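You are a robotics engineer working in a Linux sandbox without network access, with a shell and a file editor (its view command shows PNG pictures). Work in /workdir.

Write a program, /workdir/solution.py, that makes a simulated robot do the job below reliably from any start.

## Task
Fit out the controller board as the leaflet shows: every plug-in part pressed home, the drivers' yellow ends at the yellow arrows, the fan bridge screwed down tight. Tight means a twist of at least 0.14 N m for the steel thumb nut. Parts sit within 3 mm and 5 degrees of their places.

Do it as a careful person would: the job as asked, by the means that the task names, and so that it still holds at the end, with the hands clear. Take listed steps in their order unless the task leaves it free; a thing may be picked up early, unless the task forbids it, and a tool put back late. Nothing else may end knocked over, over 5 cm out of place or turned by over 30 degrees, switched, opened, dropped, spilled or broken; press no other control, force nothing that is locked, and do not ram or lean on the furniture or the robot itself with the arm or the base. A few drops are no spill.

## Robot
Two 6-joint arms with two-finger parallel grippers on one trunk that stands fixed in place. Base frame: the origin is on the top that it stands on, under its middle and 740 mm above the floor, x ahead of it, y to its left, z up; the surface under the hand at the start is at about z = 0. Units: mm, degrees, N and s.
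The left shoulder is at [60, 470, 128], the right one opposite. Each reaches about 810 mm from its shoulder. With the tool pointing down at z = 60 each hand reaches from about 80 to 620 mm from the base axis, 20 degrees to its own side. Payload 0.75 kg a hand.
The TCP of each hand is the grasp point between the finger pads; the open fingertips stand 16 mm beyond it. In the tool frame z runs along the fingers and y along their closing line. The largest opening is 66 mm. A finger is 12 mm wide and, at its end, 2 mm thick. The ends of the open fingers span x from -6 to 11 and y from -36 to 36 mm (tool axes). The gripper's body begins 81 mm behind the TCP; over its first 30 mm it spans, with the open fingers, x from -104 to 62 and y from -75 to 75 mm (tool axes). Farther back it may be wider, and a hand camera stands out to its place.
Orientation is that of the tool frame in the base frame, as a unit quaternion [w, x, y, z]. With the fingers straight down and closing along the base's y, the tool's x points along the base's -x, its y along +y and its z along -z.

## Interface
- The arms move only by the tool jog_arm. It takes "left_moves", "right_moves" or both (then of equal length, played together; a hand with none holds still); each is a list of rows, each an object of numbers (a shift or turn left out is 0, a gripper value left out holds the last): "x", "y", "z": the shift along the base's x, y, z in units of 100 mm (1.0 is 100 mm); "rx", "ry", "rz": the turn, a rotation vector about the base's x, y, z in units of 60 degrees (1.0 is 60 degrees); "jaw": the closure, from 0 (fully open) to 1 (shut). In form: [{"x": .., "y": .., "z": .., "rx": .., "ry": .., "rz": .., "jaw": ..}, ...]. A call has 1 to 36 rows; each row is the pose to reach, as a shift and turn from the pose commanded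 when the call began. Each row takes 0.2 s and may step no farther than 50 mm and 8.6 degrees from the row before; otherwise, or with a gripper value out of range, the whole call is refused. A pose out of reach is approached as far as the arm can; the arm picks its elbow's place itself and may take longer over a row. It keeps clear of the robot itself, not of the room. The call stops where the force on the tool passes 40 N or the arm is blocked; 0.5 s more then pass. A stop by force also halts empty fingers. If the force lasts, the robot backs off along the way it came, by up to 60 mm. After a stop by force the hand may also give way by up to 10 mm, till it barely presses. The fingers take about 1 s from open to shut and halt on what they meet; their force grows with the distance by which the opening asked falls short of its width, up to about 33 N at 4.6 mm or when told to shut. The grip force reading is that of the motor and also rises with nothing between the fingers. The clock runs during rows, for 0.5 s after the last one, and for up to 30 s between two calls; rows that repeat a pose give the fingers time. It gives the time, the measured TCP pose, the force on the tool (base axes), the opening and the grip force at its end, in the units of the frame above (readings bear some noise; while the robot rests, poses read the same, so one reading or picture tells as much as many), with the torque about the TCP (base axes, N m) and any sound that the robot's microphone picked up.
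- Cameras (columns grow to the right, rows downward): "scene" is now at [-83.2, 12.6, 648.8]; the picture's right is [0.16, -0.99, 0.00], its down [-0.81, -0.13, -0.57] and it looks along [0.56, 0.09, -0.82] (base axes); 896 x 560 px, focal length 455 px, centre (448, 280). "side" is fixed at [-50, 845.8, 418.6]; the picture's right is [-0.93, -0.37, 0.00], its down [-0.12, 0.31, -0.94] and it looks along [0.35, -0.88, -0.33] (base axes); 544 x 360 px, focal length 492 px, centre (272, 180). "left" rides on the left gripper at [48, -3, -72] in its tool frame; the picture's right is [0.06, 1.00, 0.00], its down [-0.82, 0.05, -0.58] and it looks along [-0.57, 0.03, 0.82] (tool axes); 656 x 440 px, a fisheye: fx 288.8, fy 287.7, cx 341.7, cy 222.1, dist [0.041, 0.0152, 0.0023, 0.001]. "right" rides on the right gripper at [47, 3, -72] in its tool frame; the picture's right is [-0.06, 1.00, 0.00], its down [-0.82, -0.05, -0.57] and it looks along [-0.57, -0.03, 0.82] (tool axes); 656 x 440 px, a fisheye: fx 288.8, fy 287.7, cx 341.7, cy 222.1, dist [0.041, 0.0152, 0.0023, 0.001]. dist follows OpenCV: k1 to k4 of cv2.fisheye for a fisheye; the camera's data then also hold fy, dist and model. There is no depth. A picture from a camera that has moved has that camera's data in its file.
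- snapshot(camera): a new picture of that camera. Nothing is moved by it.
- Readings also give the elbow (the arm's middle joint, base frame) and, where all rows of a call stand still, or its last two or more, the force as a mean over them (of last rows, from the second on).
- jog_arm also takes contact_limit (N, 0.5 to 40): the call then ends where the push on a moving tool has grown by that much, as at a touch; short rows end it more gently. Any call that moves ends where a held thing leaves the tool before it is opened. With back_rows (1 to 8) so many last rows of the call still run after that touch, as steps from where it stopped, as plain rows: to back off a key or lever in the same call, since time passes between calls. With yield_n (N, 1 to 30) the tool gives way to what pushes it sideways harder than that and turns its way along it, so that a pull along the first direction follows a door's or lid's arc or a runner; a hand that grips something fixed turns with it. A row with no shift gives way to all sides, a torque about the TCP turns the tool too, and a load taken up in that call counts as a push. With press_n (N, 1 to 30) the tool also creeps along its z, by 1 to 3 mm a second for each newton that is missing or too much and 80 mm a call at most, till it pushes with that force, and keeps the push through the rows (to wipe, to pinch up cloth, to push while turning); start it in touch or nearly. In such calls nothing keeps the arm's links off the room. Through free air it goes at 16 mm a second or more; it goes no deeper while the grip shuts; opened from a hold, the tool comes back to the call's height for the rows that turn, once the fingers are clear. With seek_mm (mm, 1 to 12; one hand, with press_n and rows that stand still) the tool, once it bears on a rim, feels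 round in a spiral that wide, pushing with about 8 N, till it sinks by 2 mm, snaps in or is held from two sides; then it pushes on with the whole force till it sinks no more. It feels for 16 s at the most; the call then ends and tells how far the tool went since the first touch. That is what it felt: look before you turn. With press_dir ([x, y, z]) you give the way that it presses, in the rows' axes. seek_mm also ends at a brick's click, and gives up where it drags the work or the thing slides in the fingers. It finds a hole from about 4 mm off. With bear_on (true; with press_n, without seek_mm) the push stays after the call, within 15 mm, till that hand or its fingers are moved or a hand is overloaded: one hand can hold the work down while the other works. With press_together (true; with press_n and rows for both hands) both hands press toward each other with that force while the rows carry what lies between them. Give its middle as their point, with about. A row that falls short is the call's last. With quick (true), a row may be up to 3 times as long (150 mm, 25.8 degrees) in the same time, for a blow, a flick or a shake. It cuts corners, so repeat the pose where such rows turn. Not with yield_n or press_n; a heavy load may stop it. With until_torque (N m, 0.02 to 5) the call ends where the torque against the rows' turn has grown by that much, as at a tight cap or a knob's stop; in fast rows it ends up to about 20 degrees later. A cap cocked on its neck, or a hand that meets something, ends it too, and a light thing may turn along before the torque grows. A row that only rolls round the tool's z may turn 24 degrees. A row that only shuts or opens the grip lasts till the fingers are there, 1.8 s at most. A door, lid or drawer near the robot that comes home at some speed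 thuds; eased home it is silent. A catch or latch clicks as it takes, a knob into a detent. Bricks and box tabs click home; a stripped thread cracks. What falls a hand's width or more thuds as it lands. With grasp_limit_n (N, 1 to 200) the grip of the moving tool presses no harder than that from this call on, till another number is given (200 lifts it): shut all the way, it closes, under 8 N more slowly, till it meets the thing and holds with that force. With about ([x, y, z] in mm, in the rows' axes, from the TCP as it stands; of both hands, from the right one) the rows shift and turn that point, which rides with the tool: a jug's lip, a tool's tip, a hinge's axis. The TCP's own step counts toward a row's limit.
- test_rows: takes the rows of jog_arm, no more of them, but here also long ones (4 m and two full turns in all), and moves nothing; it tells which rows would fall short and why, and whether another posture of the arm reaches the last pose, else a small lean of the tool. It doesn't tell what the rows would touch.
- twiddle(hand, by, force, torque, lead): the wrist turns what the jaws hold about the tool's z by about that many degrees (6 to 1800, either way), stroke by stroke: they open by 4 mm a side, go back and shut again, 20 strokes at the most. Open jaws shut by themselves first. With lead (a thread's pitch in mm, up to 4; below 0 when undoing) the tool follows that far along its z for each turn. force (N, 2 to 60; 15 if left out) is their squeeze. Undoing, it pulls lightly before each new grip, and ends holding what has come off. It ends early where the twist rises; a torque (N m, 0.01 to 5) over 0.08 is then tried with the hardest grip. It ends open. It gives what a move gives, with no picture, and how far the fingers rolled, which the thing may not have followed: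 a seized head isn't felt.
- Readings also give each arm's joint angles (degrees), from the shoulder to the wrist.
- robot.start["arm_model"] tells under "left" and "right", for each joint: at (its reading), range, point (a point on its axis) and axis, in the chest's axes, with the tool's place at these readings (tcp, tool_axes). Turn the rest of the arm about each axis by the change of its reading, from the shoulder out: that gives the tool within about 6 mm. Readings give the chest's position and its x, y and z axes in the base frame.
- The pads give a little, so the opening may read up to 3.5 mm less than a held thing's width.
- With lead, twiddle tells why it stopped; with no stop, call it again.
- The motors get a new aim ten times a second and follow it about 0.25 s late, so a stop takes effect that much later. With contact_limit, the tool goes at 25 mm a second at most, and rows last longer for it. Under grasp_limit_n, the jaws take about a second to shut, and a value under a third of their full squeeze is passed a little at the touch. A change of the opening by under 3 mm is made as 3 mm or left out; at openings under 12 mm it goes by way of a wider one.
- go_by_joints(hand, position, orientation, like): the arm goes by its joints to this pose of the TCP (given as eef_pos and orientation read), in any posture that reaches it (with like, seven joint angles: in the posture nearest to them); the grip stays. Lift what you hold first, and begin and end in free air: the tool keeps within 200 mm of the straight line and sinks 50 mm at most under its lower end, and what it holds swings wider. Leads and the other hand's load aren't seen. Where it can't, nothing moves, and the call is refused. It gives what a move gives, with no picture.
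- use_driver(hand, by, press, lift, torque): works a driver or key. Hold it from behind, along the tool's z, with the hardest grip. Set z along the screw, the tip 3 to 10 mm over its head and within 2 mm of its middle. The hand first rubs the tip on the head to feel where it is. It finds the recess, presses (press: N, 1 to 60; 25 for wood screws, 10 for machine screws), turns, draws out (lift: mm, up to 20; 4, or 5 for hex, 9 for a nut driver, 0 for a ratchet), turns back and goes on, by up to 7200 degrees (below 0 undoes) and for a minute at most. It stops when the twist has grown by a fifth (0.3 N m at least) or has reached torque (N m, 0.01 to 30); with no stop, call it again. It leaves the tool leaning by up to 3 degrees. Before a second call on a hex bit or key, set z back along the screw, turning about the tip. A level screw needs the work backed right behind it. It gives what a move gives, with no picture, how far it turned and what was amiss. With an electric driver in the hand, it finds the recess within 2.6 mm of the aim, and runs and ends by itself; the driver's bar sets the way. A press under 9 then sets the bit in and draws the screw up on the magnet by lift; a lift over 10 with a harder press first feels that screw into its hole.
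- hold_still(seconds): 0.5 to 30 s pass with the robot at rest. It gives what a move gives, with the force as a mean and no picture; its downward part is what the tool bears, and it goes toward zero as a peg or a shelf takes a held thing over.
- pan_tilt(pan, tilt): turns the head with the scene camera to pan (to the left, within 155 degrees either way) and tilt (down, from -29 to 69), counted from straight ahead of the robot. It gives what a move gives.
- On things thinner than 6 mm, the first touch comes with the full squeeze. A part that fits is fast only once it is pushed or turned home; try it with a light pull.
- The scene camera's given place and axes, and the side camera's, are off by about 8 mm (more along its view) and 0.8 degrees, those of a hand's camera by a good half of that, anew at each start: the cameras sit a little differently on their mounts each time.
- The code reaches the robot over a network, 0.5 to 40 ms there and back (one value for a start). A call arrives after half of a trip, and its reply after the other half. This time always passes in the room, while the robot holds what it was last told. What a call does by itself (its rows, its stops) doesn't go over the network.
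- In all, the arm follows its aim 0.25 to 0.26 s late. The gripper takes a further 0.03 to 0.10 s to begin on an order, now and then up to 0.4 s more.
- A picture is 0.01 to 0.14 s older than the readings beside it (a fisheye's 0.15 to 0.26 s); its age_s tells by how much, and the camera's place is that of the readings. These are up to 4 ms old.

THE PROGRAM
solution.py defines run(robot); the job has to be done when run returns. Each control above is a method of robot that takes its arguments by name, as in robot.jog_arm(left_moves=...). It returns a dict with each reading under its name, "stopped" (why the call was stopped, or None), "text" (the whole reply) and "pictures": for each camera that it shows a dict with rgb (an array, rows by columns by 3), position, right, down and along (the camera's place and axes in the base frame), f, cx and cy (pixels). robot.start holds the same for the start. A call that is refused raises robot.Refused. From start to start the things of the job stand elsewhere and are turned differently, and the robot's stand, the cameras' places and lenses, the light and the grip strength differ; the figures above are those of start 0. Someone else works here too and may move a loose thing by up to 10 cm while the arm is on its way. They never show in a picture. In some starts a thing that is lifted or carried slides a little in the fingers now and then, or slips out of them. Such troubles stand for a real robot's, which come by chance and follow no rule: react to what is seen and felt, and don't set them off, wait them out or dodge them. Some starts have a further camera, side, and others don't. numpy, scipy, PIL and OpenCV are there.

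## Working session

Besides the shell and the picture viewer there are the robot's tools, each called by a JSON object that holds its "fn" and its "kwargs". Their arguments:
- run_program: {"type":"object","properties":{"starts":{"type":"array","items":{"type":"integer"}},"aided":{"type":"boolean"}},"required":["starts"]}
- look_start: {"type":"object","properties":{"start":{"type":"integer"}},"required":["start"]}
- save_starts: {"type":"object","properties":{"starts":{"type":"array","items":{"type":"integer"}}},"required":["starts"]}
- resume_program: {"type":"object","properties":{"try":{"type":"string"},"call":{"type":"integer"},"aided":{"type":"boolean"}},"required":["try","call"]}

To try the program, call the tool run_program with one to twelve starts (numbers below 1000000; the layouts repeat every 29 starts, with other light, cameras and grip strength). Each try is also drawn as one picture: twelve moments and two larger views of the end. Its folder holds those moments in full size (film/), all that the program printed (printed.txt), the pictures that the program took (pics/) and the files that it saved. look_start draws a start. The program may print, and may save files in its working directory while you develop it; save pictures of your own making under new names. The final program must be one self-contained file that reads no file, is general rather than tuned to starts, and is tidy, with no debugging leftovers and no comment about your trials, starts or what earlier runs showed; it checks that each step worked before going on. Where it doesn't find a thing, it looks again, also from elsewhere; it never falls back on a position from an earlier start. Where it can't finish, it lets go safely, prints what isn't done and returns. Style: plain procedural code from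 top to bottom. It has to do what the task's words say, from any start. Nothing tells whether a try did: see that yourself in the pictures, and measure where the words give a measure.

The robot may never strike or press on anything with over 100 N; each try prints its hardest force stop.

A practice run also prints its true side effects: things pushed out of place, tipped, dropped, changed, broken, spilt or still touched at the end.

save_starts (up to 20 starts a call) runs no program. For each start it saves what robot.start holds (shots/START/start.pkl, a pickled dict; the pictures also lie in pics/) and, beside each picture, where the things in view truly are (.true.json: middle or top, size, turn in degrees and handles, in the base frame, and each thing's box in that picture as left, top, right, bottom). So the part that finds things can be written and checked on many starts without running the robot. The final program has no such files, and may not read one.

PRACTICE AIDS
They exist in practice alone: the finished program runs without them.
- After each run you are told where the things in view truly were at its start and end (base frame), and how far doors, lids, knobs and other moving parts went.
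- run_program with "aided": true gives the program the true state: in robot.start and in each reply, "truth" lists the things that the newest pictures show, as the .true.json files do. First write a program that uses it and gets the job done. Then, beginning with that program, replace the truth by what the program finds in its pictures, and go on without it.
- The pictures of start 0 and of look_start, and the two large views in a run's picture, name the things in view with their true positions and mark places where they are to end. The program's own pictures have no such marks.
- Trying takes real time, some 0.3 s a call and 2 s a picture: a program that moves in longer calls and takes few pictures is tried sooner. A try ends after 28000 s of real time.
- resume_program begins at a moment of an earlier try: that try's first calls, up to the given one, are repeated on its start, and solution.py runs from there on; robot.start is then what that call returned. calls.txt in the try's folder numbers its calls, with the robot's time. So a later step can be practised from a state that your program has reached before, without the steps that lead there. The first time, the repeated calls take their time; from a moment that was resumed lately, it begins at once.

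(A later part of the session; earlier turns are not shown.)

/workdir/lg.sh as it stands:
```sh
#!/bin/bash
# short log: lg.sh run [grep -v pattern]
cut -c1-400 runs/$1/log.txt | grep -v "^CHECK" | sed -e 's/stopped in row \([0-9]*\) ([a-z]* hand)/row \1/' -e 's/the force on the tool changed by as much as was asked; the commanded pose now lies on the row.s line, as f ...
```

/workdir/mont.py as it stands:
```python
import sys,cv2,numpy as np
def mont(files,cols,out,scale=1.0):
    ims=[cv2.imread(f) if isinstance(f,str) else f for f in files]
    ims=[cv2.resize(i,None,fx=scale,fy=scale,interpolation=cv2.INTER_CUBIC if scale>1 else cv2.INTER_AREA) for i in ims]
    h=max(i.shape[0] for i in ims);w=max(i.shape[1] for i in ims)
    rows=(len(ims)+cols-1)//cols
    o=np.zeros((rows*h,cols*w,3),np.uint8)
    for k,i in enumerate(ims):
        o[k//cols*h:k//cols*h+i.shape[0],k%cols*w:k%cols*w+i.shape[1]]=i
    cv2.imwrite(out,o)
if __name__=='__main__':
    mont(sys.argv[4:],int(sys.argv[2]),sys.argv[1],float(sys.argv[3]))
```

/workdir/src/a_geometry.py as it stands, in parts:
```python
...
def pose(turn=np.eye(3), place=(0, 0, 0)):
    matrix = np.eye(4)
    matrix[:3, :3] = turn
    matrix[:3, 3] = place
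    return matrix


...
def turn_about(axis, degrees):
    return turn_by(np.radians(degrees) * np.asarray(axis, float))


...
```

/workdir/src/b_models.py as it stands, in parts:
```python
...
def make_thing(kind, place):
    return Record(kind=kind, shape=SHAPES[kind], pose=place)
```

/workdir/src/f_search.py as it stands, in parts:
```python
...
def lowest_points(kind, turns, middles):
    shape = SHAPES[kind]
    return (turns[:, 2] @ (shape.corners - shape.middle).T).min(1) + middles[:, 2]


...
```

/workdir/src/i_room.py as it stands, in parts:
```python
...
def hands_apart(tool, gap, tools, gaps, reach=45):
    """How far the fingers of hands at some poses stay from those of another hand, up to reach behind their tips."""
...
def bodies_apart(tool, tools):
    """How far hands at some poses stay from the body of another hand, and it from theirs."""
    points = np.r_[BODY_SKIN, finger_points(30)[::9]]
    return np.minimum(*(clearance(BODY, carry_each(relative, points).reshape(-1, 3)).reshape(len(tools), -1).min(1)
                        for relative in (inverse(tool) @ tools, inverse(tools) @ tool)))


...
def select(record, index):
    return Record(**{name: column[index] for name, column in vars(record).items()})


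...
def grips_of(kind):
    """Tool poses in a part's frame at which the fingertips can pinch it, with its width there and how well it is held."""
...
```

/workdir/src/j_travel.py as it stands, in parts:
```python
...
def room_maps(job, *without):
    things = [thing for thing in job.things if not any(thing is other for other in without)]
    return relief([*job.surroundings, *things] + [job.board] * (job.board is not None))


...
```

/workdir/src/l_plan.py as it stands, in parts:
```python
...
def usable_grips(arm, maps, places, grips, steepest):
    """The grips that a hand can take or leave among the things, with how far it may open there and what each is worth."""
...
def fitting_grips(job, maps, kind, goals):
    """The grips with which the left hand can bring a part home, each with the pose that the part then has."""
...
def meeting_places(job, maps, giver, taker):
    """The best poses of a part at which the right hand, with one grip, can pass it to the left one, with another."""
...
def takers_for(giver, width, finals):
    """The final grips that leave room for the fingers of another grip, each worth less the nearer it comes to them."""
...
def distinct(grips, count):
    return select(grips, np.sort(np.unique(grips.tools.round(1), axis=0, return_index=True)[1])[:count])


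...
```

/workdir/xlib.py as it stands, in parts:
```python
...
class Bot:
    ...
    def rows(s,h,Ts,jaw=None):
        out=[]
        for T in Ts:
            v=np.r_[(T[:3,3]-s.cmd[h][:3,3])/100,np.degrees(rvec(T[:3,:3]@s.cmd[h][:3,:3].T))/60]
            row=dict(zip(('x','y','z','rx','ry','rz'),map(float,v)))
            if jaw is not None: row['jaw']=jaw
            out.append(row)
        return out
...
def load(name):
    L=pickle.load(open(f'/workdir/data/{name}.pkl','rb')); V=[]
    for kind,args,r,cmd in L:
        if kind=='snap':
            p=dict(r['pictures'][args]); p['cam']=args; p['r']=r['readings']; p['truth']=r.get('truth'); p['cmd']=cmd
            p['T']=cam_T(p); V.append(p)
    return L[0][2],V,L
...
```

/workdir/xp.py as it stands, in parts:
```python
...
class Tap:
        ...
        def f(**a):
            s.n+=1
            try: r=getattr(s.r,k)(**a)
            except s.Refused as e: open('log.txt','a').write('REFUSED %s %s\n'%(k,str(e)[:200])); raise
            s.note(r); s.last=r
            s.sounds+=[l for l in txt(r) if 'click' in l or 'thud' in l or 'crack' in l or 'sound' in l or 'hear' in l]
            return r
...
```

{"fn": "run_program", "kwargs": {"starts": [11,2,8,3], "aided": true}}

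```text
start 11: the program ran to its end; ended at 1009 s after 711 calls; force stops 0; side effects: none; picture: runs/022_start11/film.png
truly, at the start (base frame, mm): fan bridge middle [423.0, 192.0, 23.0], turned -92.0 degrees; stepper driver middle [86.0, 278.0, 12.0], turned 112.0 degrees; stepper driver middle [228.0, 304.0, 14.0], turned -140.0 degrees; stepper driver middle [340.0, 374.0, 18.0], turned -90.0 degrees; stepper driver middle [340.0, 322.0, 18.0], turned -90.0 degrees; red fuse middle [235.0, 40.0, 3.0], turned 12.0 degrees; blue fuse middle [187.0, 89.0, 3.0], turned -61.0 degrees; grey relay middle [92.0, 181.0, 8.0], turned -4.0 degrees; memory stick middle [194.0, -69.0, 28.0], turned -96.0 degrees; green terminal plug middle [318.0, 46.0, 6.0], turned 13.0 degrees; orange terminal plug middle [238.0, -74.0, 18.0], turned -96.0 degrees; black terminal plug middle [385.0, 65.0, 5.0], turned -100.0 degrees; steel thumb nut middle [362.0, 129.0, 7.0], turned 178.0 degrees; steel thumb nut middle [102.0, 303.0, 7.0], turned -123.0 degrees; black thumb nut middle [280.0, 630.0, 94.0], turned -90.0 degrees; red scrap tray middle [295.0, 472.0, 12.0], turned -90.0 degrees
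truly, at the end (base frame, mm): fan bridge middle [321.0, 169.0, 59.0], turned -90.0 degrees; stepper driver middle [86.0, 278.0, 12.0], turned 112.0 degrees; stepper driver middle [228.0, 304.0, 14.0], turned -140.0 degrees; stepper driver middle [340.0, 374.0, 18.0], turned -90.0 degrees; stepper driver middle [340.0, 322.0, 18.0], turned -90.0 degrees; red fuse middle [139.0, 55.0, 3.0], turned -180.0 degrees; blue fuse middle [187.0, 89.0, 3.0], turned -61.0 degrees; grey relay middle [92.0, 181.0, 8.0], turned -4.0 degrees; memory stick middle [194.0, -69.0, 28.0], turned -96.0 degrees; green terminal plug middle [318.0, 46.0, 6.0], turned 13.0 degrees; orange terminal plug middle [238.0, -74.0, 18.0], turned -96.0 degrees; black terminal plug middle [385.0, 65.0, 5.0], turned -100.0 degrees; steel thumb nut middle [321.0, 250.0, 64.0], turned 25.0 degrees; steel thumb nut middle [102.0, 303.0, 7.0], turned -123.0 degrees; plug holder middle [219.0, -46.0, 8.0], turned -96.0 degrees; yellow towel middle [247.0, -194.0, 19.0], its own corners [[304.0, -247.0, 1.0], [344.0, -173.0, 1.0], [125.0, -161.0, 1.0], [178.0, -324.0, 1.0]], 27% lying open

start 2: the program ran to its end; ended at 707 s after 440 calls; force stops 0; side effects: none; picture: runs/022_start2/film.png
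truly, at the start (base frame, mm): fan bridge middle [421.0, 161.0, 23.0], turned -90.0 degrees; stepper driver middle [240.0, 371.0, 18.0], turned -91.0 degrees; stepper driver middle [239.0, 319.0, 18.0], turned -91.0 degrees; stepper driver middle [290.0, 370.0, 18.0], turned -91.0 degrees; stepper driver middle [333.0, 351.0, 10.0], turned -1.0 degrees; red fuse middle [120.0, 204.0, 3.0], turned 81.0 degrees; blue fuse middle [362.0, 110.0, 3.0], turned 84.0 degrees; grey relay middle [445.0, 7.0, 8.0], turned 161.0 degrees; memory stick middle [208.0, -58.0, 28.0], turned -77.0 degrees; green terminal plug middle [337.0, 19.0, 6.0], turned -109.0 degrees; orange terminal plug middle [183.0, -29.0, 12.0], turned 147.0 degrees; black terminal plug middle [333.0, 59.0, 5.0], turned 140.0 degrees; steel thumb nut middle [361.0, 253.0, 7.0], turned 51.0 degrees; steel thumb nut middle [403.0, 301.0, 7.0], turned 65.0 degrees; driver holder middle [240.0, 345.0, 6.0], turned -91.0 degrees; black thumb nut middle [280.0, 630.0, 94.0], turned -90.0 degrees
truly, at the end (base frame, mm): fan bridge middle [320.0, 170.0, 59.0], turned -90.0 degrees; stepper driver middle [240.0, 371.0, 18.0], turned -91.0 degrees; stepper driver middle [239.0, 319.0, 18.0], turned -91.0 degrees; stepper driver middle [290.0, 370.0, 18.0], turned -91.0 degrees; stepper driver middle [333.0, 351.0, 10.0], turned -1.0 degrees; red fuse middle [120.0, 204.0, 3.0], turned 81.0 degrees; blue fuse middle [362.0, 110.0, 3.0], turned 84.0 degrees; grey relay middle [445.0, 7.0, 8.0], turned 161.0 degrees; memory stick middle [279.0, 100.0, 35.0], turned -89.0 degrees; green terminal plug middle [337.0, 19.0, 6.0], turned -109.0 degrees; orange terminal plug middle [183.0, -28.0, 12.0], turned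 147.0 degrees; black terminal plug middle [333.0, 59.0, 5.0], turned 140.0 degrees; steel thumb nut middle [301.0, 88.0, 19.0], turned 174.0 degrees; steel thumb nut middle [321.0, 90.0, 64.0], turned 107.0 degrees; plug holder middle [224.0, -28.0, 8.0], turned -77.0 degrees; bridge rest middle [421.0, 161.0, 6.0], turned -90.0 degrees

start 8: the program ran to its end; ended at 1017 s after 744 calls; force stops 0; side effects: none; picture: runs/022_start8/film.png
truly, at the start (base frame, mm): fan bridge middle [404.0, 206.0, 22.0], turned 90.0 degrees; stepper driver middle [288.0, 364.0, 18.0], turned -99.0 degrees; stepper driver middle [218.0, 283.0, 8.0], turned 91.0 degrees; stepper driver middle [338.0, 356.0, 18.0], turned -99.0 degrees; stepper driver middle [373.0, 323.0, 12.0], turned -14.0 degrees; red fuse middle [115.0, -49.0, 3.0], turned -112.0 degrees; blue fuse middle [126.0, 114.0, 3.0], turned -155.0 degrees; grey relay middle [117.0, 186.0, 8.0], turned 112.0 degrees; memory stick middle [268.0, -34.0, 28.0], turned -90.0 degrees; green terminal plug middle [215.0, -3.0, 12.0], turned 125.0 degrees; orange terminal plug middle [284.0, -86.0, 6.0], turned 145.0 degrees; black terminal plug middle [359.0, 39.0, 11.0], turned 115.0 degrees; steel thumb nut middle [134.0, 296.0, 7.0], turned 168.0 degrees; steel thumb nut middle [192.0, 171.0, 8.0], turned 110.0 degrees; driver holder middle [284.0, 339.0, 6.0], turned -99.0 degrees; yellow towel middle [247.0, -194.0, 19.0], its own corners [[304.0, -247.0, 1.0], [344.0, -173.0, 1.0], [125.0, -161.0, 1.0], [178.0, -324.0, 1.0]], 27% lying open
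truly, at the end (base frame, mm): fan bridge middle [404.0, 206.0, 22.0], turned 90.0 degrees; stepper driver middle [288.0, 364.0, 18.0], turned -99.0 degrees; stepper driver middle [218.0, 283.0, 8.0], turned 91.0 degrees; stepper driver middle [338.0, 356.0, 18.0], turned -99.0 degrees; stepper driver middle [373.0, 323.0, 12.0], turned -14.0 degrees; red fuse middle [115.0, -49.0, 3.0], turned -112.0 degrees; blue fuse middle [160.0, 26.0, 3.0], turned 180.0 degrees; grey relay middle [117.0, 186.0, 8.0], turned 112.0 degrees; memory stick middle [279.0, 100.0, 35.0], turned -88.0 degrees; green terminal plug middle [160.0, -24.0, 6.0], turned -180.0 degrees; orange terminal plug middle [284.0, -86.0, 6.0], turned 145.0 degrees; black terminal plug middle [360.0, 40.0, 11.0], turned 119.0 degrees; steel thumb nut middle [134.0, 296.0, 7.0], turned 168.0 degrees; steel thumb nut middle [192.0, 171.0, 8.0], turned 110.0 degrees; plug holder middle [291.0, -8.0, 8.0], turned -90.0 degrees; yellow towel middle [247.0, -194.0, 19.0], its own corners [[304.0, -247.0, 1.0], [344.0, -173.0, 1.0], [125.0, -161.0, 1.0], [178.0, -324.0, 1.0]], 27% lying open

start 3: the program ran to its end; ended at 1354 s after 988 calls; force stops 0; side effects: none; picture: runs/022_start3/film.png
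truly, at the start (base frame, mm): fan bridge middle [443.0, 157.0, 23.0], turned -82.0 degrees; stepper driver middle [290.0, 374.0, 18.0], turned -90.0 degrees; stepper driver middle [299.0, 289.0, 10.0], turned -99.0 degrees; stepper driver middle [340.0, 374.0, 18.0], turned -90.0 degrees; stepper driver middle [486.0, 304.0, 12.0], turned -42.0 degrees; red fuse middle [366.0, 197.0, 3.0], turned 78.0 degrees; blue fuse middle [243.0, -64.0, 5.0], turned 21.0 degrees; grey relay middle [167.0, 233.0, 8.0], turned -173.0 degrees; memory stick middle [169.0, -55.0, 28.0], turned -74.0 degrees; green terminal plug middle [97.0, -21.0, 12.0], turned 92.0 degrees; orange terminal plug middle [217.0, -17.0, 12.0], turned -175.0 degrees; black terminal plug middle [246.0, 36.0, 11.0], turned -77.0 degrees; steel thumb nut middle [369.0, 240.0, 7.0], turned 40.0 degrees; steel thumb nut middle [89.0, 272.0, 7.0], turned 99.0 degrees; driver holder middle [290.0, 348.0, 6.0], turned -90.0 degrees; red scrap tray middle [295.0, 472.0, 12.0], turned -90.0 degrees
truly, at the end (base frame, mm): fan bridge middle [443.0, 157.0, 23.0], turned -82.0 degrees; stepper driver middle [290.0, 374.0, 18.0], turned -90.0 degrees; stepper driver middle [299.0, 289.0, 10.0], turned -99.0 degrees; stepper driver middle [340.0, 374.0, 18.0], turned -90.0 degrees; stepper driver middle [486.0, 304.0, 12.0], turned -42.0 degrees; red fuse middle [366.0, 197.0, 3.0], turned 78.0 degrees; blue fuse middle [130.0, 66.0, 3.0], turned 180.0 degrees; grey relay middle [179.0, 67.0, 8.0], turned 180.0 degrees; memory stick middle [169.0, -55.0, 28.0], turned -74.0 degrees; green terminal plug middle [97.0, -21.0, 12.0], turned 92.0 degrees; orange terminal plug middle [217.0, -17.0, 12.0], turned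 -175.0 degrees; black terminal plug middle [311.0, 6.0, 5.0], turned -179.0 degrees; steel thumb nut middle [369.0, 240.0, 7.0], turned 40.0 degrees; steel thumb nut middle [89.0, 272.0, 7.0], turned 99.0 degrees; plug holder middle [183.0, -24.0, 8.0], turned -74.0 degrees; yellow towel middle [247.0, -194.0, 19.0], its own corners [[304.0, -247.0, 1.0], [344.0, -173.0, 1.0], [125.0, -161.0, 1.0], [178.0, -324.0, 1.0]], 27% lying open
```

```bash
cd /workdir; ./lg.sh 022_start11 " reach \|stock" 260 | head -84
```

```text
56/62/36 === task bridge 
95/71/37 inspect bridge trust 0.12 met 0.42 ok #1
95/71/40 plan left worth 2.60 hold 1.00 margin 3.0 slant 0 width 39.2 up [-0. -0. 1.] 
109/80/40 at grip [ 0.24 0.22 -0.33] gap 48.1 F [-0.1, 1.1, -1.2] 
110/81/40 shut 38.9 of 39.2 
112/83/40 held left met 0.60 gap 38.9 moved [ 0.1 0.1 0. -0.1 0.1 0.1] fix [-0.1 -0.1 -0.2 0. -0. -0. ] #4
114/86/41 held left met 0.65 gap 38.9 moved [ 0.1 0.1 0.1 -0. 0. 0.1] fix [-0.2 -0.1 0.2 0. -0. 0. ] #5
116/87/41 lined 23.799999999999997 [-0.85 0.14 0.24] 0.3 deg 
116/88/41 held left met 0.63 gap 38.9 moved [ 0.2 0.1 0.1 -0.1 0.1 0.1] fix [ 0.3 -0.4 -0.1 -0.1 -0.1 0. ] #6
120/91/41 lined 20.799999999999997 [ 0.54 -0.03 -0.64] 0.3 deg 
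120/92/41 held left met 0.62 gap 38.9 moved [ 0.2 0.1 0.1 -0.1 0.1 0.1] fix [-0. -0.1 -0.1 0. 0. 0. ] #7
126/96/41 lined 20.299999999999997 [-0.13 -0.18 -2. ] 0.4 deg 
127/97/41 lowered to 15.799999999999997 [ 0.07 -0.15 15.46] F [0.0, 0.4, -2.3] 
127/98/41 held left met 0.64 gap 38.9 moved [ 0.1 0.1 -0. -0.1 -0.1 0.1] fix [ 0. 0.1 -0.1 0. 0. -0. ] #8
130/99/41 lowered to 10.799999999999997 [-0.04 0.38 10.04] F [-1.0, 0.3, -1.1] 
133/100/41 lowered to -1 [ 0.64 -0.61 -0.36] F [1.4, -2.7, -0.7] 
137/104/41 left true [321.0, 169.0, 59.0] yaw -90.0 tilt 0, off [-0.4 0.7 -0.7] tilt 0 
146/113/42 inspect bridge trust 0.20 met 0.50 ok #9
146/114/42 SEAT bridge aside 0.6 up -0.4 turn 0.2 true [321.0, 169.0, 59.0] yaw -90.0 tilt 0, off [ 0. 0.3 -1.1] tilt 0 
146/114/42 done True 
146/114/42 === task nut 
160/126/43 inspect nut trust 0.65 met 0.90 ok #10
160/126/46 plan left aside worth 0.96 hold 0.75 margin 3.0 slant 31 width 19.6 up [ 0.02 -0. 1. ] 
176/136/47 at grip [ 0.16 0.18 -0.48] gap 28.9 F [3.2, -1.6, -0.5] 
177/137/47 shut 18.1 of 19.6 
180/139/47 held left met 0.82 gap 17.8 moved [ 1.5 0.1 -0.2 -0.1 1.1 -0.1] fix [ 0. -0.1 -0.2 -0. 0. 0. ] #13
187/144/47 lay down [136. 52. 0.] up [0. 0. 1.] slant 31 [-0.15 -0.28 0.51] 
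204/160/49 inspect nut trust 0.52 met 0.77 ok #14
204/160/49 plan left worth 2.62 hold 0.94 margin 3.0 slant 1 width 19.6 up [ 0.01 -0.01 1. ] 
217/170/50 at grip [-0.52 -0.52 1.15] gap 28.9 F [-0.4, -1.2, -0.3] 
218/171/50 shut 17.6 of 19.6 
220/173/50 held left met 0.80 gap 17.6 moved [ 0. 0. 0.4 0.5 -0.1 0.3] fix [-0.3 -0.5 -0.3 -0.2 -0.1 -0. ] #17
222/176/51 held left met 0.59 gap 17.6 moved [-0.2 -0. 0.9 0.9 0.8 0.2] fix [-0. -0.5 0.1 -0.1 -0.1 0. ] #18
227/179/51 lined 16.799999999999997 [-0.76 0.44 -0.11] 0.2 deg 
227/180/51 held left met 0.53 gap 17.6 moved [-3. 0.1 3.6 -0.2 -4.1 -0.1] fix [ 0.1 0.2 -0.2 0.1 -0.1 -0. ] #19
233/184/51 lined 14.299999999999997 [-0.02 -0.03 -0.11] 0.2 deg 
235/185/51 lowered to 9.799999999999997 [0.11 1.34 9.38] F [0.9, -1.6, 0.0] 
277/187/51 twiddle [ 0.46 -3.45 9.08] gap 28.9 [] true [321.0, 250.0, 64.0] yaw -81.0 tilt 0, off [-0.4 -0.3 -3.6] tilt 0 
309/189/51 twiddle [5.36 4.28 9.34] gap 0.0 [] true [321.0, 250.0, 64.0] yaw 12.0 tilt 0, off [-0.4 -0.3 -3.6] tilt 0 
314/194/51 left true [321.0, 250.0, 64.0] yaw 16.0 tilt 0, off [-0.4 -0.3 -3.6] tilt 0 
323/203/52 inspect nut trust 0.52 met 0.77 ok #20
323/204/52 SEAT nut aside 0.2 up 3.2 turn 0.7 true [321.0, 250.0, 64.0] yaw 16.0 tilt 0, off [-0.1 -0.2 -0.4] tilt 1 
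334/213/53 inspect nut trust 0.52 met 0.77 ok #21
334/214/53 SEAT nut aside 0.3 up 3.3 turn 0.3 true [321.0, 250.0, 64.0] yaw 16.0 tilt 0, off [-0.1 -0.2 -0.3] tilt 0 
344/223/54 inspect nut trust 0.51 met 0.76 ok #22
344/223/55 plan left worth 2.62 hold 0.94 margin 3.0 slant 0 width 19.6 up [ 0.01 -0. 1. ] 
358/233/55 at grip [ 0.91 -0.19 0.18] gap 28.6 F [0.8, -1.3, -1.1] 
359/234/55 shut 18.9 of 19.6 
361/235/55 stop left row 5: the held thing left the tool; the commanded pose is now the measured one [2.0, -0.5, 1.7] 
362/236/55 gap wrong 0.0 19.6 
431/273/92 inspect nut trust -0.01 met 0.19 true [139.0, 55.0, 7.0] yaw 156.0 tilt 2, off [48.6 33.6 -3.5] tilt 58 #25
522/341/126 inspect nut trust 0.02 met 0.32 true [139.0, 55.0, 7.0] yaw 156.0 tilt 2, off [86.1 59.9 3.5] tilt 80 #26
522/341/126 done False 
522/341/126 === task red fuse 
534/352/127 inspect red fuse trust 0.50 met 0.75 ok #27
534/352/129 plan left aside worth 1.11 hold 0.81 margin 3.0 slant 1 width 19.0 up [ 1. 0.02 -0.02] 
554/365/130 at grip [ 0.03 -0.51 0.59] gap 28.1 F [0.2, -0.3, 1.2] 
554/366/130 shut 17.8 of 19.0 
556/368/130 held left met 0.76 gap 17.8 moved [ 0.3 0.1 1.3 -0.4 -0. 0.3] fix [-0. 0. -0.5 -0.1 0. 0.1] #30
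563/373/131 lay down [134.65 54.34 2.3 ] up [1. 0. 0.] slant 0 [ 0.29 0.44 -0.48] 
584/390/133 inspect red fuse trust 0.59 met 0.84 ok #31
584/390/134 plan left aside worth 1.11 hold 0.81 margin 3.0 slant 1 width 19.0 up [ 1. 0. -0.01] 
601/402/135 at grip [-1.68 -0.38 -0.64] gap 27.8 F [0.1, -2.2, 0.8] 
602/403/135 shut 17.8 of 19.0 
603/405/135 held left met 0.77 gap 17.8 moved [ 0. 0.1 1.1 -0. -0.2 -0.1] fix [-0.2 0.1 0.1 0. 0. 0. ] #34
608/409/135 lay down [134.65 54.34 2.3 ] up [1. 0. 0.] slant 0 [0.76 0.17 0.33] 
630/426/137 inspect red fuse trust 0.59 met 0.84 ok #35
630/426/139 plan left aside worth 1.11 hold 0.81 margin 3.0 slant 1 width 19.0 up [ 1. 0. -0.02] 
646/438/140 at grip [-0.7 0.08 0.17] gap 27.8 F [1.6, -1.1, -0.5] 
647/439/140 shut 17.8 of 19.0 
649/441/140 held left met 0.68 gap 17.8 moved [-0.3 0.1 1. -0.1 -1.2 0.1] fix [-0.6 -0.4 -0. -0.1 -0. 0.3] #38
655/445/140 lay down [134.65 54.34 2.3 ] up [1. 0. 0.] slant 1 [0.16 0.34 0.25] 
676/462/142 inspect red fuse trust -0.06 met 0.01 true [117.0, 128.0, 3.0] yaw 29.0 tilt 90, off [ 24. -76.7 7.7] tilt 175 #39
759/528/170 inspect red fuse trust 0.60 met 0.85 ok #40
759/528/171 plan left aside worth 1.11 hold 0.81 margin 3.0 slant 2 width 19.0 up [ 1. -0. -0.03] 
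778/540/172 at grip [ 0.66 -1.05 -0.24] gap 28.1 F [1.4, -1.4, 0.7] 
779/541/172 shut 17.8 of 19.0 
781/543/172 held left met 0.66 gap 17.8 moved [ 1.1 0. 0.2 -0.2 0.8 0.2] fix [ 0.1 -0. 0. 0.1 -0.1 -0. ] #43
792/549/173 lay down [136. 49.3 2.3] up [1. 0. 0.] slant 1 [-0.75 -1.21 -0.02] 
805/559/177 inspect red fuse trust 0.58 met 0.83 ok #44
805/559/178 plan left aside worth 1.11 hold 0.81 margin 3.0 slant 1 width 19.0 up [-1. -0. 0.01] 
820/569/179 at grip [-0.28 -0.74 0.73] gap 27.8 F [-1.2, 1.4, -0.8] 
821/570/179 shut 17.8 of 19.0 
822/572/179 held left met 0.82 gap 17.8 moved [-0.4 0.1 0.8 0.3 0.2 0.2] fix [-0.3 0.3 0. 0. 0. -0. ] #47
```

```bash
cd /workdir; ./lg.sh 022_start2 " reach \|stock\|shut\|at grip" 200 | sed -n 8,100p
```

```text
120/90/43 lined 20.799999999999997 [ 0.09 -0.02 0.43] 0.2 deg 
120/91/43 held left met 0.42 gap 39.0 moved [-0.6 0.1 -0.2 0. -0.6 -0.4] fix [-0. 0.2 0. 0. -0.1 0.1] #7
125/95/43 lined 20.299999999999997 [-0.42 -0.06 -0.19] 0.1 deg 
127/96/43 lowered to 15.799999999999997 [-0.11 -0.8 17.71] F [-0.2, -1.3, 1.0] 
146/97/43 stop left None [0.9, -5.0, 14.7] 
146/98/43 seek [] 
146/98/43 sought [ 0.08 -1.38 -1.93] 
146/99/43 held left met 0.43 gap 39.2 moved [-1.1 -0.2 -2.1 1.5 -1.9 -0.5] fix [-0.2 0.1 0.1 0. -0.1 0. ] #8
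150/100/43 lowered to 10.799999999999997 [-0.48 -0.81 10.58] F [0.0, -0.7, -1.4] 
153/101/43 lowered to -1 [-0.4 -0.85 0.25] F [-1.3, -2.1, 2.7] 
157/105/43 left true [322.0, 171.0, 59.0] yaw -90.0 tilt 0, off [-1.3 -1.2 -0.8] tilt 0 
164/114/44 inspect bridge trust 0.23 met 0.53 ok #9
164/115/44 SEAT bridge aside 1.0 up -0.4 turn 0.2 true [322.0, 171.0, 59.0] yaw -90.0 tilt 0, off [-0.5 -0.6 -1.2] tilt 0 
164/115/44 done True 
164/115/44 === task nut 
175/124/45 inspect nut trust 0.55 met 0.80 ok #10
175/124/45 plan left worth 2.62 hold 0.94 margin 3.0 slant 0 width 19.6 up [ 0. -0. 1.] 
189/136/46 held left met 0.61 gap 17.6 moved [-1. 0.2 0.5 -0.5 -1.5 -0.3] fix [ 0.1 -0.3 -0.8 -0.1 -0.3 -0. ] #13
192/139/46 held left met 0.84 gap 17.6 moved [-0.6 0.1 0.3 0.3 -0.1 -0.2] fix [-0. -0.2 0. 0.1 0. 0. ] #14
195/141/46 lined 16.799999999999997 [ 0.01 0.32 -0.82] 0.2 deg 
195/142/47 held left met 0.89 gap 17.6 moved [-0.5 -0. 0. 0.5 -0. -0.3] fix [-0.2 -0.1 -0.1 -0. 0. -0. ] #15
200/146/47 lined 14.299999999999997 [-0.22 -0.31 0.32] 0.2 deg 
203/147/47 lowered to 9.799999999999997 [-0.1 -0.42 12.32] F [1.3, -2.1, 0.5] 
236/149/47 twiddle [ 1.55 -1.08 14.42] gap 0.0 [] true [321.0, 90.0, 65.0] yaw 112.0 tilt 0, off [-0.3 -0.2 -4.7] tilt 0 
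241/154/47 left true [321.0, 90.0, 65.0] yaw 112.0 tilt 0, off [-0.3 -0.2 -4.7] tilt 0 
249/163/48 inspect nut trust 0.53 met 0.78 ok #16
249/164/48 SEAT nut aside 0.2 up 4.6 turn 0.4 true [321.0, 90.0, 65.0] yaw 112.0 tilt 0, off [-0.1 -0.2 -0.1] tilt 1 
259/173/49 inspect nut trust 0.52 met 0.77 ok #17
259/174/49 SEAT nut aside 0.2 up 4.8 turn 0.5 true [321.0, 90.0, 65.0] yaw 112.0 tilt 0, off [-0.1 -0.2 0. ] tilt 0 
270/183/50 inspect nut trust 0.51 met 0.76 ok #18
270/183/50 plan left worth 2.62 hold 0.94 margin 3.0 slant 1 width 19.6 up [0. 0.01 1. ] 
288/195/51 stop left row 5: the held thing left the tool; the commanded pose is now the measured one [-0.2, 1.5, -1.4] 
289/196/51 gap wrong 0.0 19.6 
302/209/52 inspect nut trust 0.12 met 0.37 true [361.0, 253.0, 7.0] yaw 51.0 tilt 0, off [-0.5 -1.3 6.1] tilt 8 #21
302/209/54 plan left aside worth 0.99 hold 0.72 margin 3.0 slant 8 width 19.6 up [ 0.04 -0.12 0.99] 
317/220/55 held left met 0.78 gap 18.6 moved [-0.8 0.1 5.3 -0.7 7. 0. ] fix [ 0.1 0.1 -0.6 -0.1 -0.1 0. ] #24
325/226/55 lay down [148. 52. 0.] up [0. 0. 1.] slant 8 [-0.94 0.29 0.22] 
344/242/57 inspect nut trust 0.56 met 0.81 ok #25
344/242/57 plan left worth 2.62 hold 0.94 margin 3.0 slant 1 width 19.6 up [-0.01 0. 1. ] 
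360/255/58 held left met 0.91 gap 18.4 moved [-1.1 0.1 -0.3 -0.3 0.4 0.1] fix [-0.1 -0.1 -0.3 -0.1 0. 0.1] #28
362/258/58 held left met 0.84 gap 18.4 moved [-1.2 0.2 -0.1 -0.3 0.1 0.3] fix [ 0.2 -0.2 -0. -0. -0. 0. ] #29
364/259/58 lined 16.799999999999997 [-0. 0.31 0.86] 0.2 deg 
364/260/59 held left met 0.85 gap 18.2 moved [-1.1 0. -0.6 -0.2 0.2 0.5] fix [-0.1 -0.1 0. 0.1 -0. -0. ] #30
371/265/59 lined 14.299999999999997 [ 0.82 -0.3 2.9 ] 0.4 deg 
374/266/59 lowered to 9.799999999999997 [ 1.47 -0.51 16.61] F [-4.2, 6.2, 8.8] 
438/268/59 twiddle [-1.48 0.09 21.91] gap 66.0 [] true [321.0, 90.0, 65.0] yaw -71.0 tilt 0, off [-0.3 -0.2 -4.7] tilt 0 
488/270/59 twiddle [-4.31 2.92 23.68] gap 29.2 [] true [321.0, 90.0, 64.0] yaw -175.0 tilt 0, off [-0.3 -0.2 -3.7] tilt 0 
491/272/59 twiddle [-4.02 2.78 23.98] gap 0.0 [] true [321.0, 90.0, 64.0] yaw -175.0 tilt 0, off [-0.3 -0.2 -3.7] tilt 0 
496/277/59 left true [321.0, 90.0, 64.0] yaw -175.0 tilt 0, off [-0.3 -0.2 -3.7] tilt 0 
504/286/60 inspect nut trust 0.48 met 0.73 ok #31
504/287/60 SEAT nut aside 0.2 up 4.1 turn 1.4 true [321.0, 90.0, 64.0] yaw -175.0 tilt 0, off [-0.2 -0. 0.4] tilt 1 
514/296/61 inspect nut trust 0.48 met 0.73 ok #32
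514/297/61 SEAT nut aside 0.2 up 4.1 turn 0.3 true [321.0, 90.0, 64.0] yaw -175.0 tilt 0, off [-0.1 -0.2 0.3] tilt 0 
525/306/62 inspect nut trust 0.51 met 0.76 ok #33
525/306/62 plan left worth 2.62 hold 0.94 margin 3.0 slant 1 width 19.6 up [-0.01 -0. 1. ] 
540/317/63 stop left row 5: the held thing left the tool; the commanded pose is now the measured one [0.7, -1.3, -1.2] 
541/318/63 gap wrong 0.0 19.6 
592/375/92 done False 
592/375/92 === task memory stick 
627/384/93 inspect memory stick trust 0.06 met 0.38 ok #36
627/384/94 plan left worth 2.60 hold 1.00 margin 3.0 slant 0 width 8.0 up [ 0. -0. 1.] 
646/399/95 held left met 0.88 gap 6.8 moved [ 1.5 -0. -0.6 -0.4 -22.4 0.8] fix [-0.1 0.2 -0.1 -0.1 -0. 0. ] #39
649/402/95 held left met 0.78 gap 6.8 moved [-0.5 -0.3 1.1 0.7 1.7 1.1] fix [ 0.2 -0.4 0.4 0.1 0. 0. ] #40
655/406/95 lined 14.4 [-0.07 0.09 0.4 ] 0.1 deg 
655/407/96 held left met 1.02 gap 6.8 moved [ 0.7 -0.6 -2.3 0.3 1.5 1.1] fix [ 0.2 -0.4 -0.1 0.1 -0. -0. ] #41
656/408/96 lined 11.9 [-0.17 -0.08 0.2 ] 0.3 deg 
658/409/96 lowered to 6.4 [ 0.28 -0.12 11.28] F [1.1, 0.0, 9.3] 
670/410/96 stop left row 10: SANK [0.9, -1.1, 7.5] 
671/411/96 seek [] 
671/411/96 sought [ 0.71 -0.41 7.11] 
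674/412/96 push 10 [ 0.44 -0.31 2.59] F [-1.0, 0.2, 15.9] gap 6.8 
676/413/96 push 20 [ 0.29 -0.36 2.49] F [2.4, -4.9, 24.7] gap 6.8 
681/418/96 left true [279.0, 100.0, 35.0] yaw -89.0 tilt 1, off [-0.3 -0.2 -2.2] tilt 0 
692/426/96 press 5 [0.27 0.02 2.27] F [1.3, -0.6, 13.4] 
694/427/96 press 30 [-0.36 0.03 2.08] F [2.7, -4.2, 29.2] 
695/428/96 eased [-0.36 -0.07 2.28] F [1.2, -2.5, -0.2] 
707/439/97 inspect memory stick trust 0.39 met 1.35 ok #42
707/440/97 SEAT memory stick aside 0.1 up 0.9 turn 1.4 true [279.0, 100.0, 35.0] yaw -89.0 tilt 1, off [-0.5 -0.2 -1.2] tilt 1 
707/440/97 done True 
```

```bash
cd /workdir; ./lg.sh 022_start8 " reach \|stock\|shut\|at grip\|held\|inspect" 150 | head -50; ./lg.sh 022_start3 " reach \|stock\|shut\|at grip\|held\|inspect\|lay down" 150 | head -40
```

```text
56/62/38 === task memory stick 
94/71/40 plan left worth 2.59 hold 1.00 margin 3.0 slant 3 width 8.0 up [ 0.05 -0.01 1. ] 
124/93/42 lined 14.4 [-0.14 -0.11 -0.01] 0.2 deg 
130/98/43 lined 11.9 [0.01 0.17 0.67] 0.2 deg 
132/99/43 lowered to 6.4 [ 0.59 -0.93 12.48] F [-0.3, -2.5, 11.5] 
149/100/43 stop left None [4.4, -9.1, 7.9] 
149/101/43 seek [] 
149/101/43 sought [-1.59 3.21 11.19] 
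154/105/43 lined 14.4 [-0.01 -0.34 0.47] 0.2 deg 
160/110/43 lined 11.9 [-0.09 0.03 0.03] 0.1 deg 
162/111/43 lowered to 6.4 [-0.43 0.55 8.22] F [-2.6, 3.5, 2.4] 
165/112/43 push 10 [-0.17 0.93 2.6 ] F [-0.2, -0.3, 19.0] gap 6.8 
168/113/43 push 20 [-0.21 1.06 2.53] F [2.5, -2.6, 28.6] gap 6.8 
172/118/43 left true [279.0, 100.0, 35.0] yaw -89.0 tilt 1, off [-0.3 -0.2 -2.1] tilt 0 
183/126/44 press 5 [-0.03 0.53 2.44] F [-0.7, 1.6, 13.6] 
186/127/44 press 30 [0.11 1.21 2.63] F [3.5, -0.8, 34.9] 
187/128/44 eased [-0.21 0.93 2.44] F [1.8, -4.3, 0.8] 
198/140/45 SEAT memory stick aside 0.2 up 0.8 turn 1.8 true [279.0, 100.0, 35.0] yaw -88.0 tilt 0, off [-0.2 -0.4 -1.3] tilt 0 
198/140/45 done True 
198/140/45 === task blue fuse 
296/212/79 plan left aside worth 1.11 hold 0.81 margin 3.0 slant 1 width 19.0 up [-1. -0. -0.02] 
322/229/81 lay down [160. 25.3 2.3] up [-1. 0. 0.] slant 0 [-0.78 0.07 0.16] 
339/243/86 plan left aside worth 1.11 hold 0.81 margin 3.0 slant 0 width 19.0 up [-1. -0. -0.] 
366/262/87 lay down [160. 25.3 2.41] up [-1. 0. 0.] slant 1 [-0.73 1.11 0.56] 
384/276/92 plan right worth 1.71 hold 0.71 margin 3.0 slant 1 width 19.0 up [ 1. -0.01 -0. ] 
401/289/94 handover failed 
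408/294/94 lay down [160. 25.3 2.3] up [1. 0. 0.] slant 1 [-0.14 -1.58 -0.95] 
422/306/98 plan right worth 1.70 hold 0.71 margin 3.0 slant 1 width 19.0 up [ 1. 0.01 -0. ] 
440/319/100 handover failed 
447/324/100 lay down [160. 25.3 2.3] up [1. 0. 0.] slant 0 [ 0.15 -0.58 -0.31] 
461/336/104 plan right worth 1.71 hold 0.71 margin 3.0 slant 0 width 19.0 up [ 1. -0. -0.] 
478/349/106 handover failed 
485/354/106 lay down [160. 25.3 2.3] up [1. 0. 0.] slant 1 [-0.18 0.1 -0.82] 
500/366/110 plan right worth 1.71 hold 0.71 margin 3.0 slant 1 width 19.0 up [ 1. -0. -0.01] 
512/374/110 stop right row 7: CONTACT [-0.9, -2.7, -0.7] 
518/380/111 handover failed 
524/385/112 lay down [160. 25.3 2.3] up [1. 0. 0.] slant 0 [ 0.11 1.11 -0.56] 
528/388/112 done False 
528/388/112 === task green plug 
537/397/115 plan left aside worth 1.29 hold 0.99 margin 3.0 slant 1 width 20.0 up [-1. 0. 0.01] 
566/416/117 lay down [161.45 -17.49 5.85] up [-1. 0. 0.] slant 0 [-0.14 -0.91 0.42] 
584/430/123 plan left aside worth 1.30 hold 1.00 margin 3.0 slant 0 width 20.0 up [-1. 0. -0.] 
614/449/124 lay down [160. -22.9 5.85] up [-1. 0. 0.] slant 0 [ 0.2 -0.06 0.22] 
631/463/129 plan left aside worth 1.30 hold 1.00 margin 3.0 slant 1 width 20.0 up [-1. -0.01 0.01] 
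658/482/131 lay down [160. -22.9 5.85] up [-1. 0. 0.] slant 0 [ 0.34 0.31 -0.21] 
676/496/136 plan left aside worth 1.30 hold 1.00 margin 3.0 slant 1 width 20.0 up [-1. -0.01 0.01] 
703/515/138 lay down [160. -22.9 5.85] up [-1. 0. 0.] slant 0 [-0.07 -0.27 -0.3 ] 
720/529/144 plan left aside worth 1.30 hold 1.00 margin 3.0 slant 1 width 20.0 up [-1. -0.01 0.01] 
747/547/145 lay down [160. -22.9 5.85] up [-1. 0. 0.] slant 0 [-0.44 1.09 -0.17] 
764/561/151 plan left aside worth 1.30 hold 1.00 margin 3.0 slant 1 width 20.0 up [-1. -0.01 0.01] 
54/62/36 === task black plug 
92/71/47 plan right worth 1.52 hold 0.52 margin 3.0 slant 16 width 11.8 up [ 0.01 -1. 0.02] 
119/84/49 handover failed 
REFUSED go_by_joints it found no way there; nothing moved
146/103/61 plan right worth 1.56 hold 0.52 margin 3.0 slant 16 width 11.8 up [-0.01 -1. 0.02] 
174/118/64 handover failed 
195/135/77 plan left aside worth 1.30 hold 1.00 margin 3.0 slant 1 width 11.8 up [-0. -1. 0.02] 
248/167/91 plan left aside worth 1.30 hold 1.00 margin 3.0 slant 1 width 11.8 up [ 0.01 -1. 0.02] 
298/200/106 plan left aside worth 1.30 hold 1.00 margin 3.0 slant 0 width 11.8 up [ 0.01 -1. 0. ] 
352/235/120 plan left aside worth 1.30 hold 1.00 margin 3.0 slant 1 width 11.8 up [ 0.01 -1. 0.02] 
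408/270/134 plan left aside worth 1.30 hold 1.00 margin 3.0 slant 1 width 11.8 up [-0.01 1. -0.01] 
461/303/148 plan left aside worth 1.30 hold 1.00 margin 3.0 slant 1 width 11.8 up [0.01 1. 0.01] 
514/337/162 plan left aside worth 1.30 hold 1.00 margin 3.0 slant 1 width 11.8 up [0.01 1. 0.01] 
567/371/176 plan left aside worth 1.30 hold 1.00 margin 3.0 slant 1 width 11.8 up [0.01 1. 0.02] 
607/393/177 done False 
607/393/177 === task blue fuse 
620/405/182 plan right aside worth 1.01 hold 0.71 margin 3.0 slant 1 width 19.0 up [ 0.96 -0.01 -0.27] 
666/439/186 plan right worth 1.71 hold 0.71 margin 3.0 slant 1 width 19.0 up [ 1. -0.01 -0. ] 
687/454/188 handover failed 
712/474/193 plan right worth 1.71 hold 0.71 margin 3.0 slant 1 width 19.0 up [ 1. -0. -0.01] 
731/488/195 handover failed 
756/508/200 plan right worth 1.71 hold 0.71 margin 3.0 slant 1 width 19.0 up [ 1. -0.01 -0.01] 
774/521/202 handover failed 
801/543/206 plan right worth 1.71 hold 0.71 margin 3.0 slant 0 width 19.0 up [ 1. -0. -0.01] 
824/560/209 meeting [249.86 -12.47 61.8 ] q [-59. -49. 68. -26. 72. 96.] slants 25.0 67.0 worth 1.00 hold 1.00 
826/561/210 handover failed 
854/583/213 plan right worth 1.71 hold 0.71 margin 3.0 slant 1 width 19.0 up [ 1. 0. -0.01] 
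880/604/217 meeting [190.01 9.59 66.3 ] q [-65. -51. 73. -29. 66. 92.] slants 28.0 66.0 worth 1.13 hold 1.00 
881/605/218 handover failed 
907/626/221 plan right worth 1.70 hold 0.71 margin 3.0 slant 1 width 19.0 up [ 1. -0.01 -0.01] 
936/648/223 done False 
936/648/223 === task relay 
948/659/227 plan left aside worth 1.30 hold 1.00 margin 3.0 slant 1 width 23.0 up [-1. -0.01 -0.01] 
984/688/232 plan left aside worth 1.30 hold 1.00 margin 3.0 slant 1 width 23.0 up [-1. -0.02 -0.01] 
1020/717/236 plan left aside worth 1.30 hold 1.00 margin 3.0 slant 1 width 23.0 up [-1. -0.02 -0.01] 
1056/746/240 plan left aside worth 1.30 hold 1.00 margin 3.0 slant 1 width 23.0 up [-1. -0.02 -0.01] 
1067/752/241 stop left row 8: CONTACT [-0.4, 2.5, -1.3] 
1091/775/244 plan left aside worth 1.30 hold 1.00 margin 3.0 slant 1 width 23.0 up [-1. -0.02 -0.01] 
1126/803/249 plan left aside worth 1.30 hold 1.00 margin 3.0 slant 1 width 23.0 up [-1. -0.02 -0.01] 
1158/829/253 plan left aside worth 1.30 hold 1.00 margin 3.0 slant 1 width 23.0 up [-1. -0.02 -0.01] 
```

```bash
cd /workdir; grep CHECK runs/022_start8/log.txt | head -5; grep CHECK runs/022_start11/log.txt runs/022_start2/log.txt; cat > t31.py <<'E'
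from xp import *
import dev
job,_=pickle.load(open(sorted(glob.glob('runs/022_start8/ck/*.pkl'),key=lambda f:int(f.split('/')[-1][:-4]))[3],'rb'))
L,R=job.arms['left'],job.arms['right']; L.joints=L.home; R.joints=R.home; L.fix=R.fix=None
print(L.links,[t.kind for t in job.fitted])
for kind,flat in (('blue fuse',0),('relay',0),('green plug',0),('black plug',2),('black plug',0),('driver',2),('nut',5)):
    goals=[g for k,g in job.tasks if k==kind][0]
    old=[t for t in job.things if t.kind==kind]; maps=room_maps(job,*old); finals=fitting_grips(job,maps,kind,goals)
    for yaw in (0,90):
        turn=turn_about(Z,yaw)@FLAT_TURNS[flat]; lift=-lowest_points(kind,turn[None],np.zeros((1,3)))[0]
        t=make_thing(kind,pose(turn,np.array([160,25,lift])-turn@SHAPES[kind].middle))
        picks=usable_grips(R,maps,t.pose,grips_of(kind),50); F=distinct(finals,160); rows=[]
        for i in range(min(len(picks.worths),150)):
            p=select(picks,i); T=takers_for(p.tools,p.widths,F)
            for k in range(min(3,len(T.worths))): rows.append((p.worths+T.worths[k],p,select(T,k)))
        rows.sort(key=lambda r:-r[0]); print(kind,flat,yaw,len(picks.worths),len(rows))
        for w,p,q in rows[:30:10]:
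            rel=inverse(p.tools)@q.tools
            print('   w %.2f holds %.2f %.2f width %.0f %.0f ang %.0f bodies %.0f fingers %.1f'%(w,p.holds,q.holds,p.widths,q.widths,np.degrees(np.arccos(rel[2,2])),bodies_apart(p.tools,q.tools[None])[0],hands_apart(p.tools,p.widths,q.tools[None],q.widths[None])[0]),'taker from',-rel[:2,2].round(1),'giver from',-rel[2,:2].round(1),len(meeting_places(job,maps,p.tools,q.tools)))
E
timeout 500 python t31.py
```

```text
CHECKPOINT 62 task 7
CHECKPOINT 98 lined memory stick
CHECKPOINT 110 lined memory stick
CHECKPOINT 140 task 4
CHECKPOINT 388 task 8
runs/022_start11/log.txt:CHECKPOINT 62 task 11
runs/022_start11/log.txt:CHECKPOINT 96 lined bridge
runs/022_start11/log.txt:CHECKPOINT 114 task 12
runs/022_start11/log.txt:CHECKPOINT 184 lined nut
runs/022_start11/log.txt:CHECKPOINT 341 task 5
runs/022_start2/log.txt:CHECKPOINT 62 task 11
runs/022_start2/log.txt:CHECKPOINT 95 lined bridge
runs/022_start2/log.txt:CHECKPOINT 115 task 13
runs/022_start2/log.txt:CHECKPOINT 146 lined nut
runs/022_start2/log.txt:CHECKPOINT 265 lined nut
runs/022_start2/log.txt:CHECKPOINT 375 task 7
runs/022_start2/log.txt:CHECKPOINT 408 lined memory stick
[0, np.float64(305.87732835239683), np.float64(300.0270321154413), 0, 0, np.float64(199.8052051374037)] ['memory stick']
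blue fuse 0 0 123 350
   w 2.13 holds 0.71 1.00 width 19 5 ang 90 bodies 36 fingers 2.9 taker from [ 1. -0.] giver from [-0. -1.] 0
   w 2.05 holds 0.67 1.00 width 19 5 ang 90 bodies 21 fingers 2.5 taker from [-1. -0.] giver from [-0. -1.] 2
   w 2.02 holds 0.57 1.00 width 19 5 ang 90 bodies 38 fingers 3.0 taker from [ 1. -0.] giver from [-0. -1.] 0
blue fuse 0 90 95 285
   w 2.19 holds 0.71 1.00 width 19 5 ang 90 bodies 36 fingers 2.9 taker from [ 1. -0.] giver from [-0. -1.] 0
   w 2.07 holds 0.57 1.00 width 19 5 ang 90 bodies 38 fingers 3.0 taker from [ 1. -0.] giver from [-0.  1.] 0
   w 2.03 holds 0.54 1.00 width 19 5 ang 90 bodies 38 fingers 3.0 taker from [ 1. -0.] giver from [-0. -1.] 0
relay 0 0 269 450
   w 2.60 holds 1.00 1.00 width 23 15 ang 90 bodies 17 fingers 4.2 taker from [-1. -0.] giver from [-0. -1.] 0
   w 2.60 holds 1.00 1.00 width 23 15 ang 90 bodies 21 fingers 4.2 taker from [-1. -0.] giver from [-0. -1.] 4
   w 2.56 holds 0.96 1.00 width 23 15 ang 90 bodies 17 fingers 5.2 taker from [-1. -0.] giver from [-0.  1.] 0
relay 0 90 203 450
   w 2.60 holds 1.00 1.00 width 23 15 ang 90 bodies 34 fingers 3.9 taker from [ 1. -0.] giver from [-0. -1.] 0
   w 2.60 holds 1.00 1.00 width 23 15 ang 90 bodies 34 fingers 3.9 taker from [ 1. -0.] giver from [-0. -1.] 0
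   w 2.60 holds 1.00 1.00 width 23 15 ang 90 bodies 34 fingers 3.8 taker from [ 1. -0.] giver from [-0.  1.] 0
green plug 0 0 259 449
   w 2.56 holds 1.00 1.00 width 20 12 ang 105 bodies 52 fingers 3.8 taker from [ 1. -0.] giver from [-0.  1.] 0
   w 2.50 holds 0.94 1.00 width 20 12 ang 105 bodies 54 fingers 3.7 taker from [ 1. -0.] giver from [-0.  1.] 0
   w 2.47 holds 0.97 1.00 width 20 12 ang 90 bodies 37 fingers 3.3 taker from [ 1. -0.] giver from [-0.  1.] 0
green plug 0 90 194 450
   w 2.56 holds 1.00 1.00 width 20 12 ang 105 bodies 52 fingers 3.8 taker from [ 1. -0.] giver from [-0.  1.] 0
   w 2.52 holds 0.99 1.00 width 20 12 ang 90 bodies 37 fingers 3.2 taker from [ 1. -0.] giver from [-0.  1.] 0
   w 2.50 holds 0.94 1.00 width 20 12 ang 105 bodies 39 fingers 3.5 taker from [-1. -0.] giver from [-0.  1.] 0
black plug 2 0 204 130
   w 1.90 holds 0.59 0.71 width 12 12 ang 90 bodies 45 fingers 3.6 taker from [ 1. -0.] giver from [ 1. -0.] 0
   w 1.84 holds 0.65 0.71 width 12 12 ang 105 bodies 22 fingers 3.1 taker from [-1. -0.] giver from [-1. -0.] 1
   w 1.75 holds 0.74 0.61 width 12 12 ang 105 bodies 23 fingers 2.9 taker from [-1. -0.] giver from [-1. -0.] 1
black plug 2 90 255 158
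   w 1.96 holds 0.74 0.71 width 12 12 ang 105 bodies 61 fingers 3.3 taker from [ 1. -0.] giver from [ 1. -0.] 0
   w 1.84 holds 0.65 0.71 width 12 12 ang 105 bodies 22 fingers 3.1 taker from [-1. -0.] giver from [-1. -0.] 1
   w 1.77 holds 0.94 0.89 width 12 10 ang 105 bodies 56 fingers 1.4 taker from [ 1. -0.] giver from [-0.  1.] 0
black plug 0 0 259 84
   w 2.01 holds 0.74 0.71 width 10 12 ang 105 bodies 59 fingers 3.7 taker from [ 1. -0.] giver from [-0.  1.] 0
   w 1.86 holds 0.74 0.61 width 10 12 ang 105 bodies 59 fingers 3.7 taker from [ 1. -0.] giver from [-0. -1.] 0
   w 1.80 holds 0.91 0.71 width 10 12 ang 105 bodies 57 fingers 1.6 taker from [ 1. -0.] giver from [-0.  1.] 0
black plug 0 90 194 126
   w 2.01 holds 0.74 0.71 width 10 12 ang 105 bodies 59 fingers 3.7 taker from [ 1. -0.] giver from [-0.  1.] 0
   w 1.91 holds 0.68 0.71 width 10 12 ang 120 bodies 61 fingers 4.3 taker from [-0.9 -0. ] giver from [-0.   0.9] 0
   w 1.85 holds 0.74 0.89 width 10 12 ang 105 bodies 58 fingers 1.8 taker from [ 1. -0.] giver from [-0.  1.] 0
driver 2 0 269 269
   w 2.13 holds 0.64 1.00 width 20 13 ang 90 bodies 43 fingers 3.5 taker from [ 1. -0.] giver from [-0. -1.] 0
   w 2.11 holds 0.64 0.88 width 20 13 ang 90 bodies 45 fingers 3.9 taker from [ 1. -0.] giver from [-0. -1.] 0
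   w 2.10 holds 0.64 0.88 width 20 13 ang 90 bodies 19 fingers 3.5 taker from [-1. -0.] giver from [-0. -1.] 0
driver 2 90 288 320
   w 2.11 holds 0.64 0.88 width 20 13 ang 90 bodies 17 fingers 3.5 taker from [-1. -0.] giver from [-0. -1.] 0
   w 2.10 holds 0.64 1.00 width 20 13 ang 105 bodies 43 fingers 3.5 taker from [-1. -0.] giver from [-0.  1.] 0
   w 2.09 holds 0.61 1.00 width 20 13 ang 90 bodies 14 fingers 3.4 taker from [-1. -0.] giver from [-0. -1.] 0
nut 5 0 1018 450
   w 2.24 holds 0.66 0.94 width 20 20 ang 180 bodies 92 fingers 2.9 taker from [-0. -0.] giver from [-0. -0.] 0
   w 2.24 holds 0.66 0.94 width 20 20 ang 180 bodies 92 fingers 2.9 taker from [ 0. -0.] giver from [-0.  0.] 0
   w 2.23 holds 0.68 0.94 width 20 20 ang 180 bodies 91 fingers 2.8 taker from [-0. -0.] giver from [-0. -0.] 0
nut 5 90 1018 450
   w 2.24 holds 0.66 0.94 width 20 20 ang 180 bodies 92 fingers 2.9 taker from [-0. -0.] giver from [-0. -0.] 0
   w 2.24 holds 0.66 0.94 width 20 20 ang 180 bodies 92 fingers 2.9 taker from [-0.  0.] giver from [0. 0.] 0
   w 2.23 holds 0.68 0.94 width 20 20 ang 180 bodies 91 fingers 2.8 taker from [ 0. -0.] giver from [-0. -0.] 0
```

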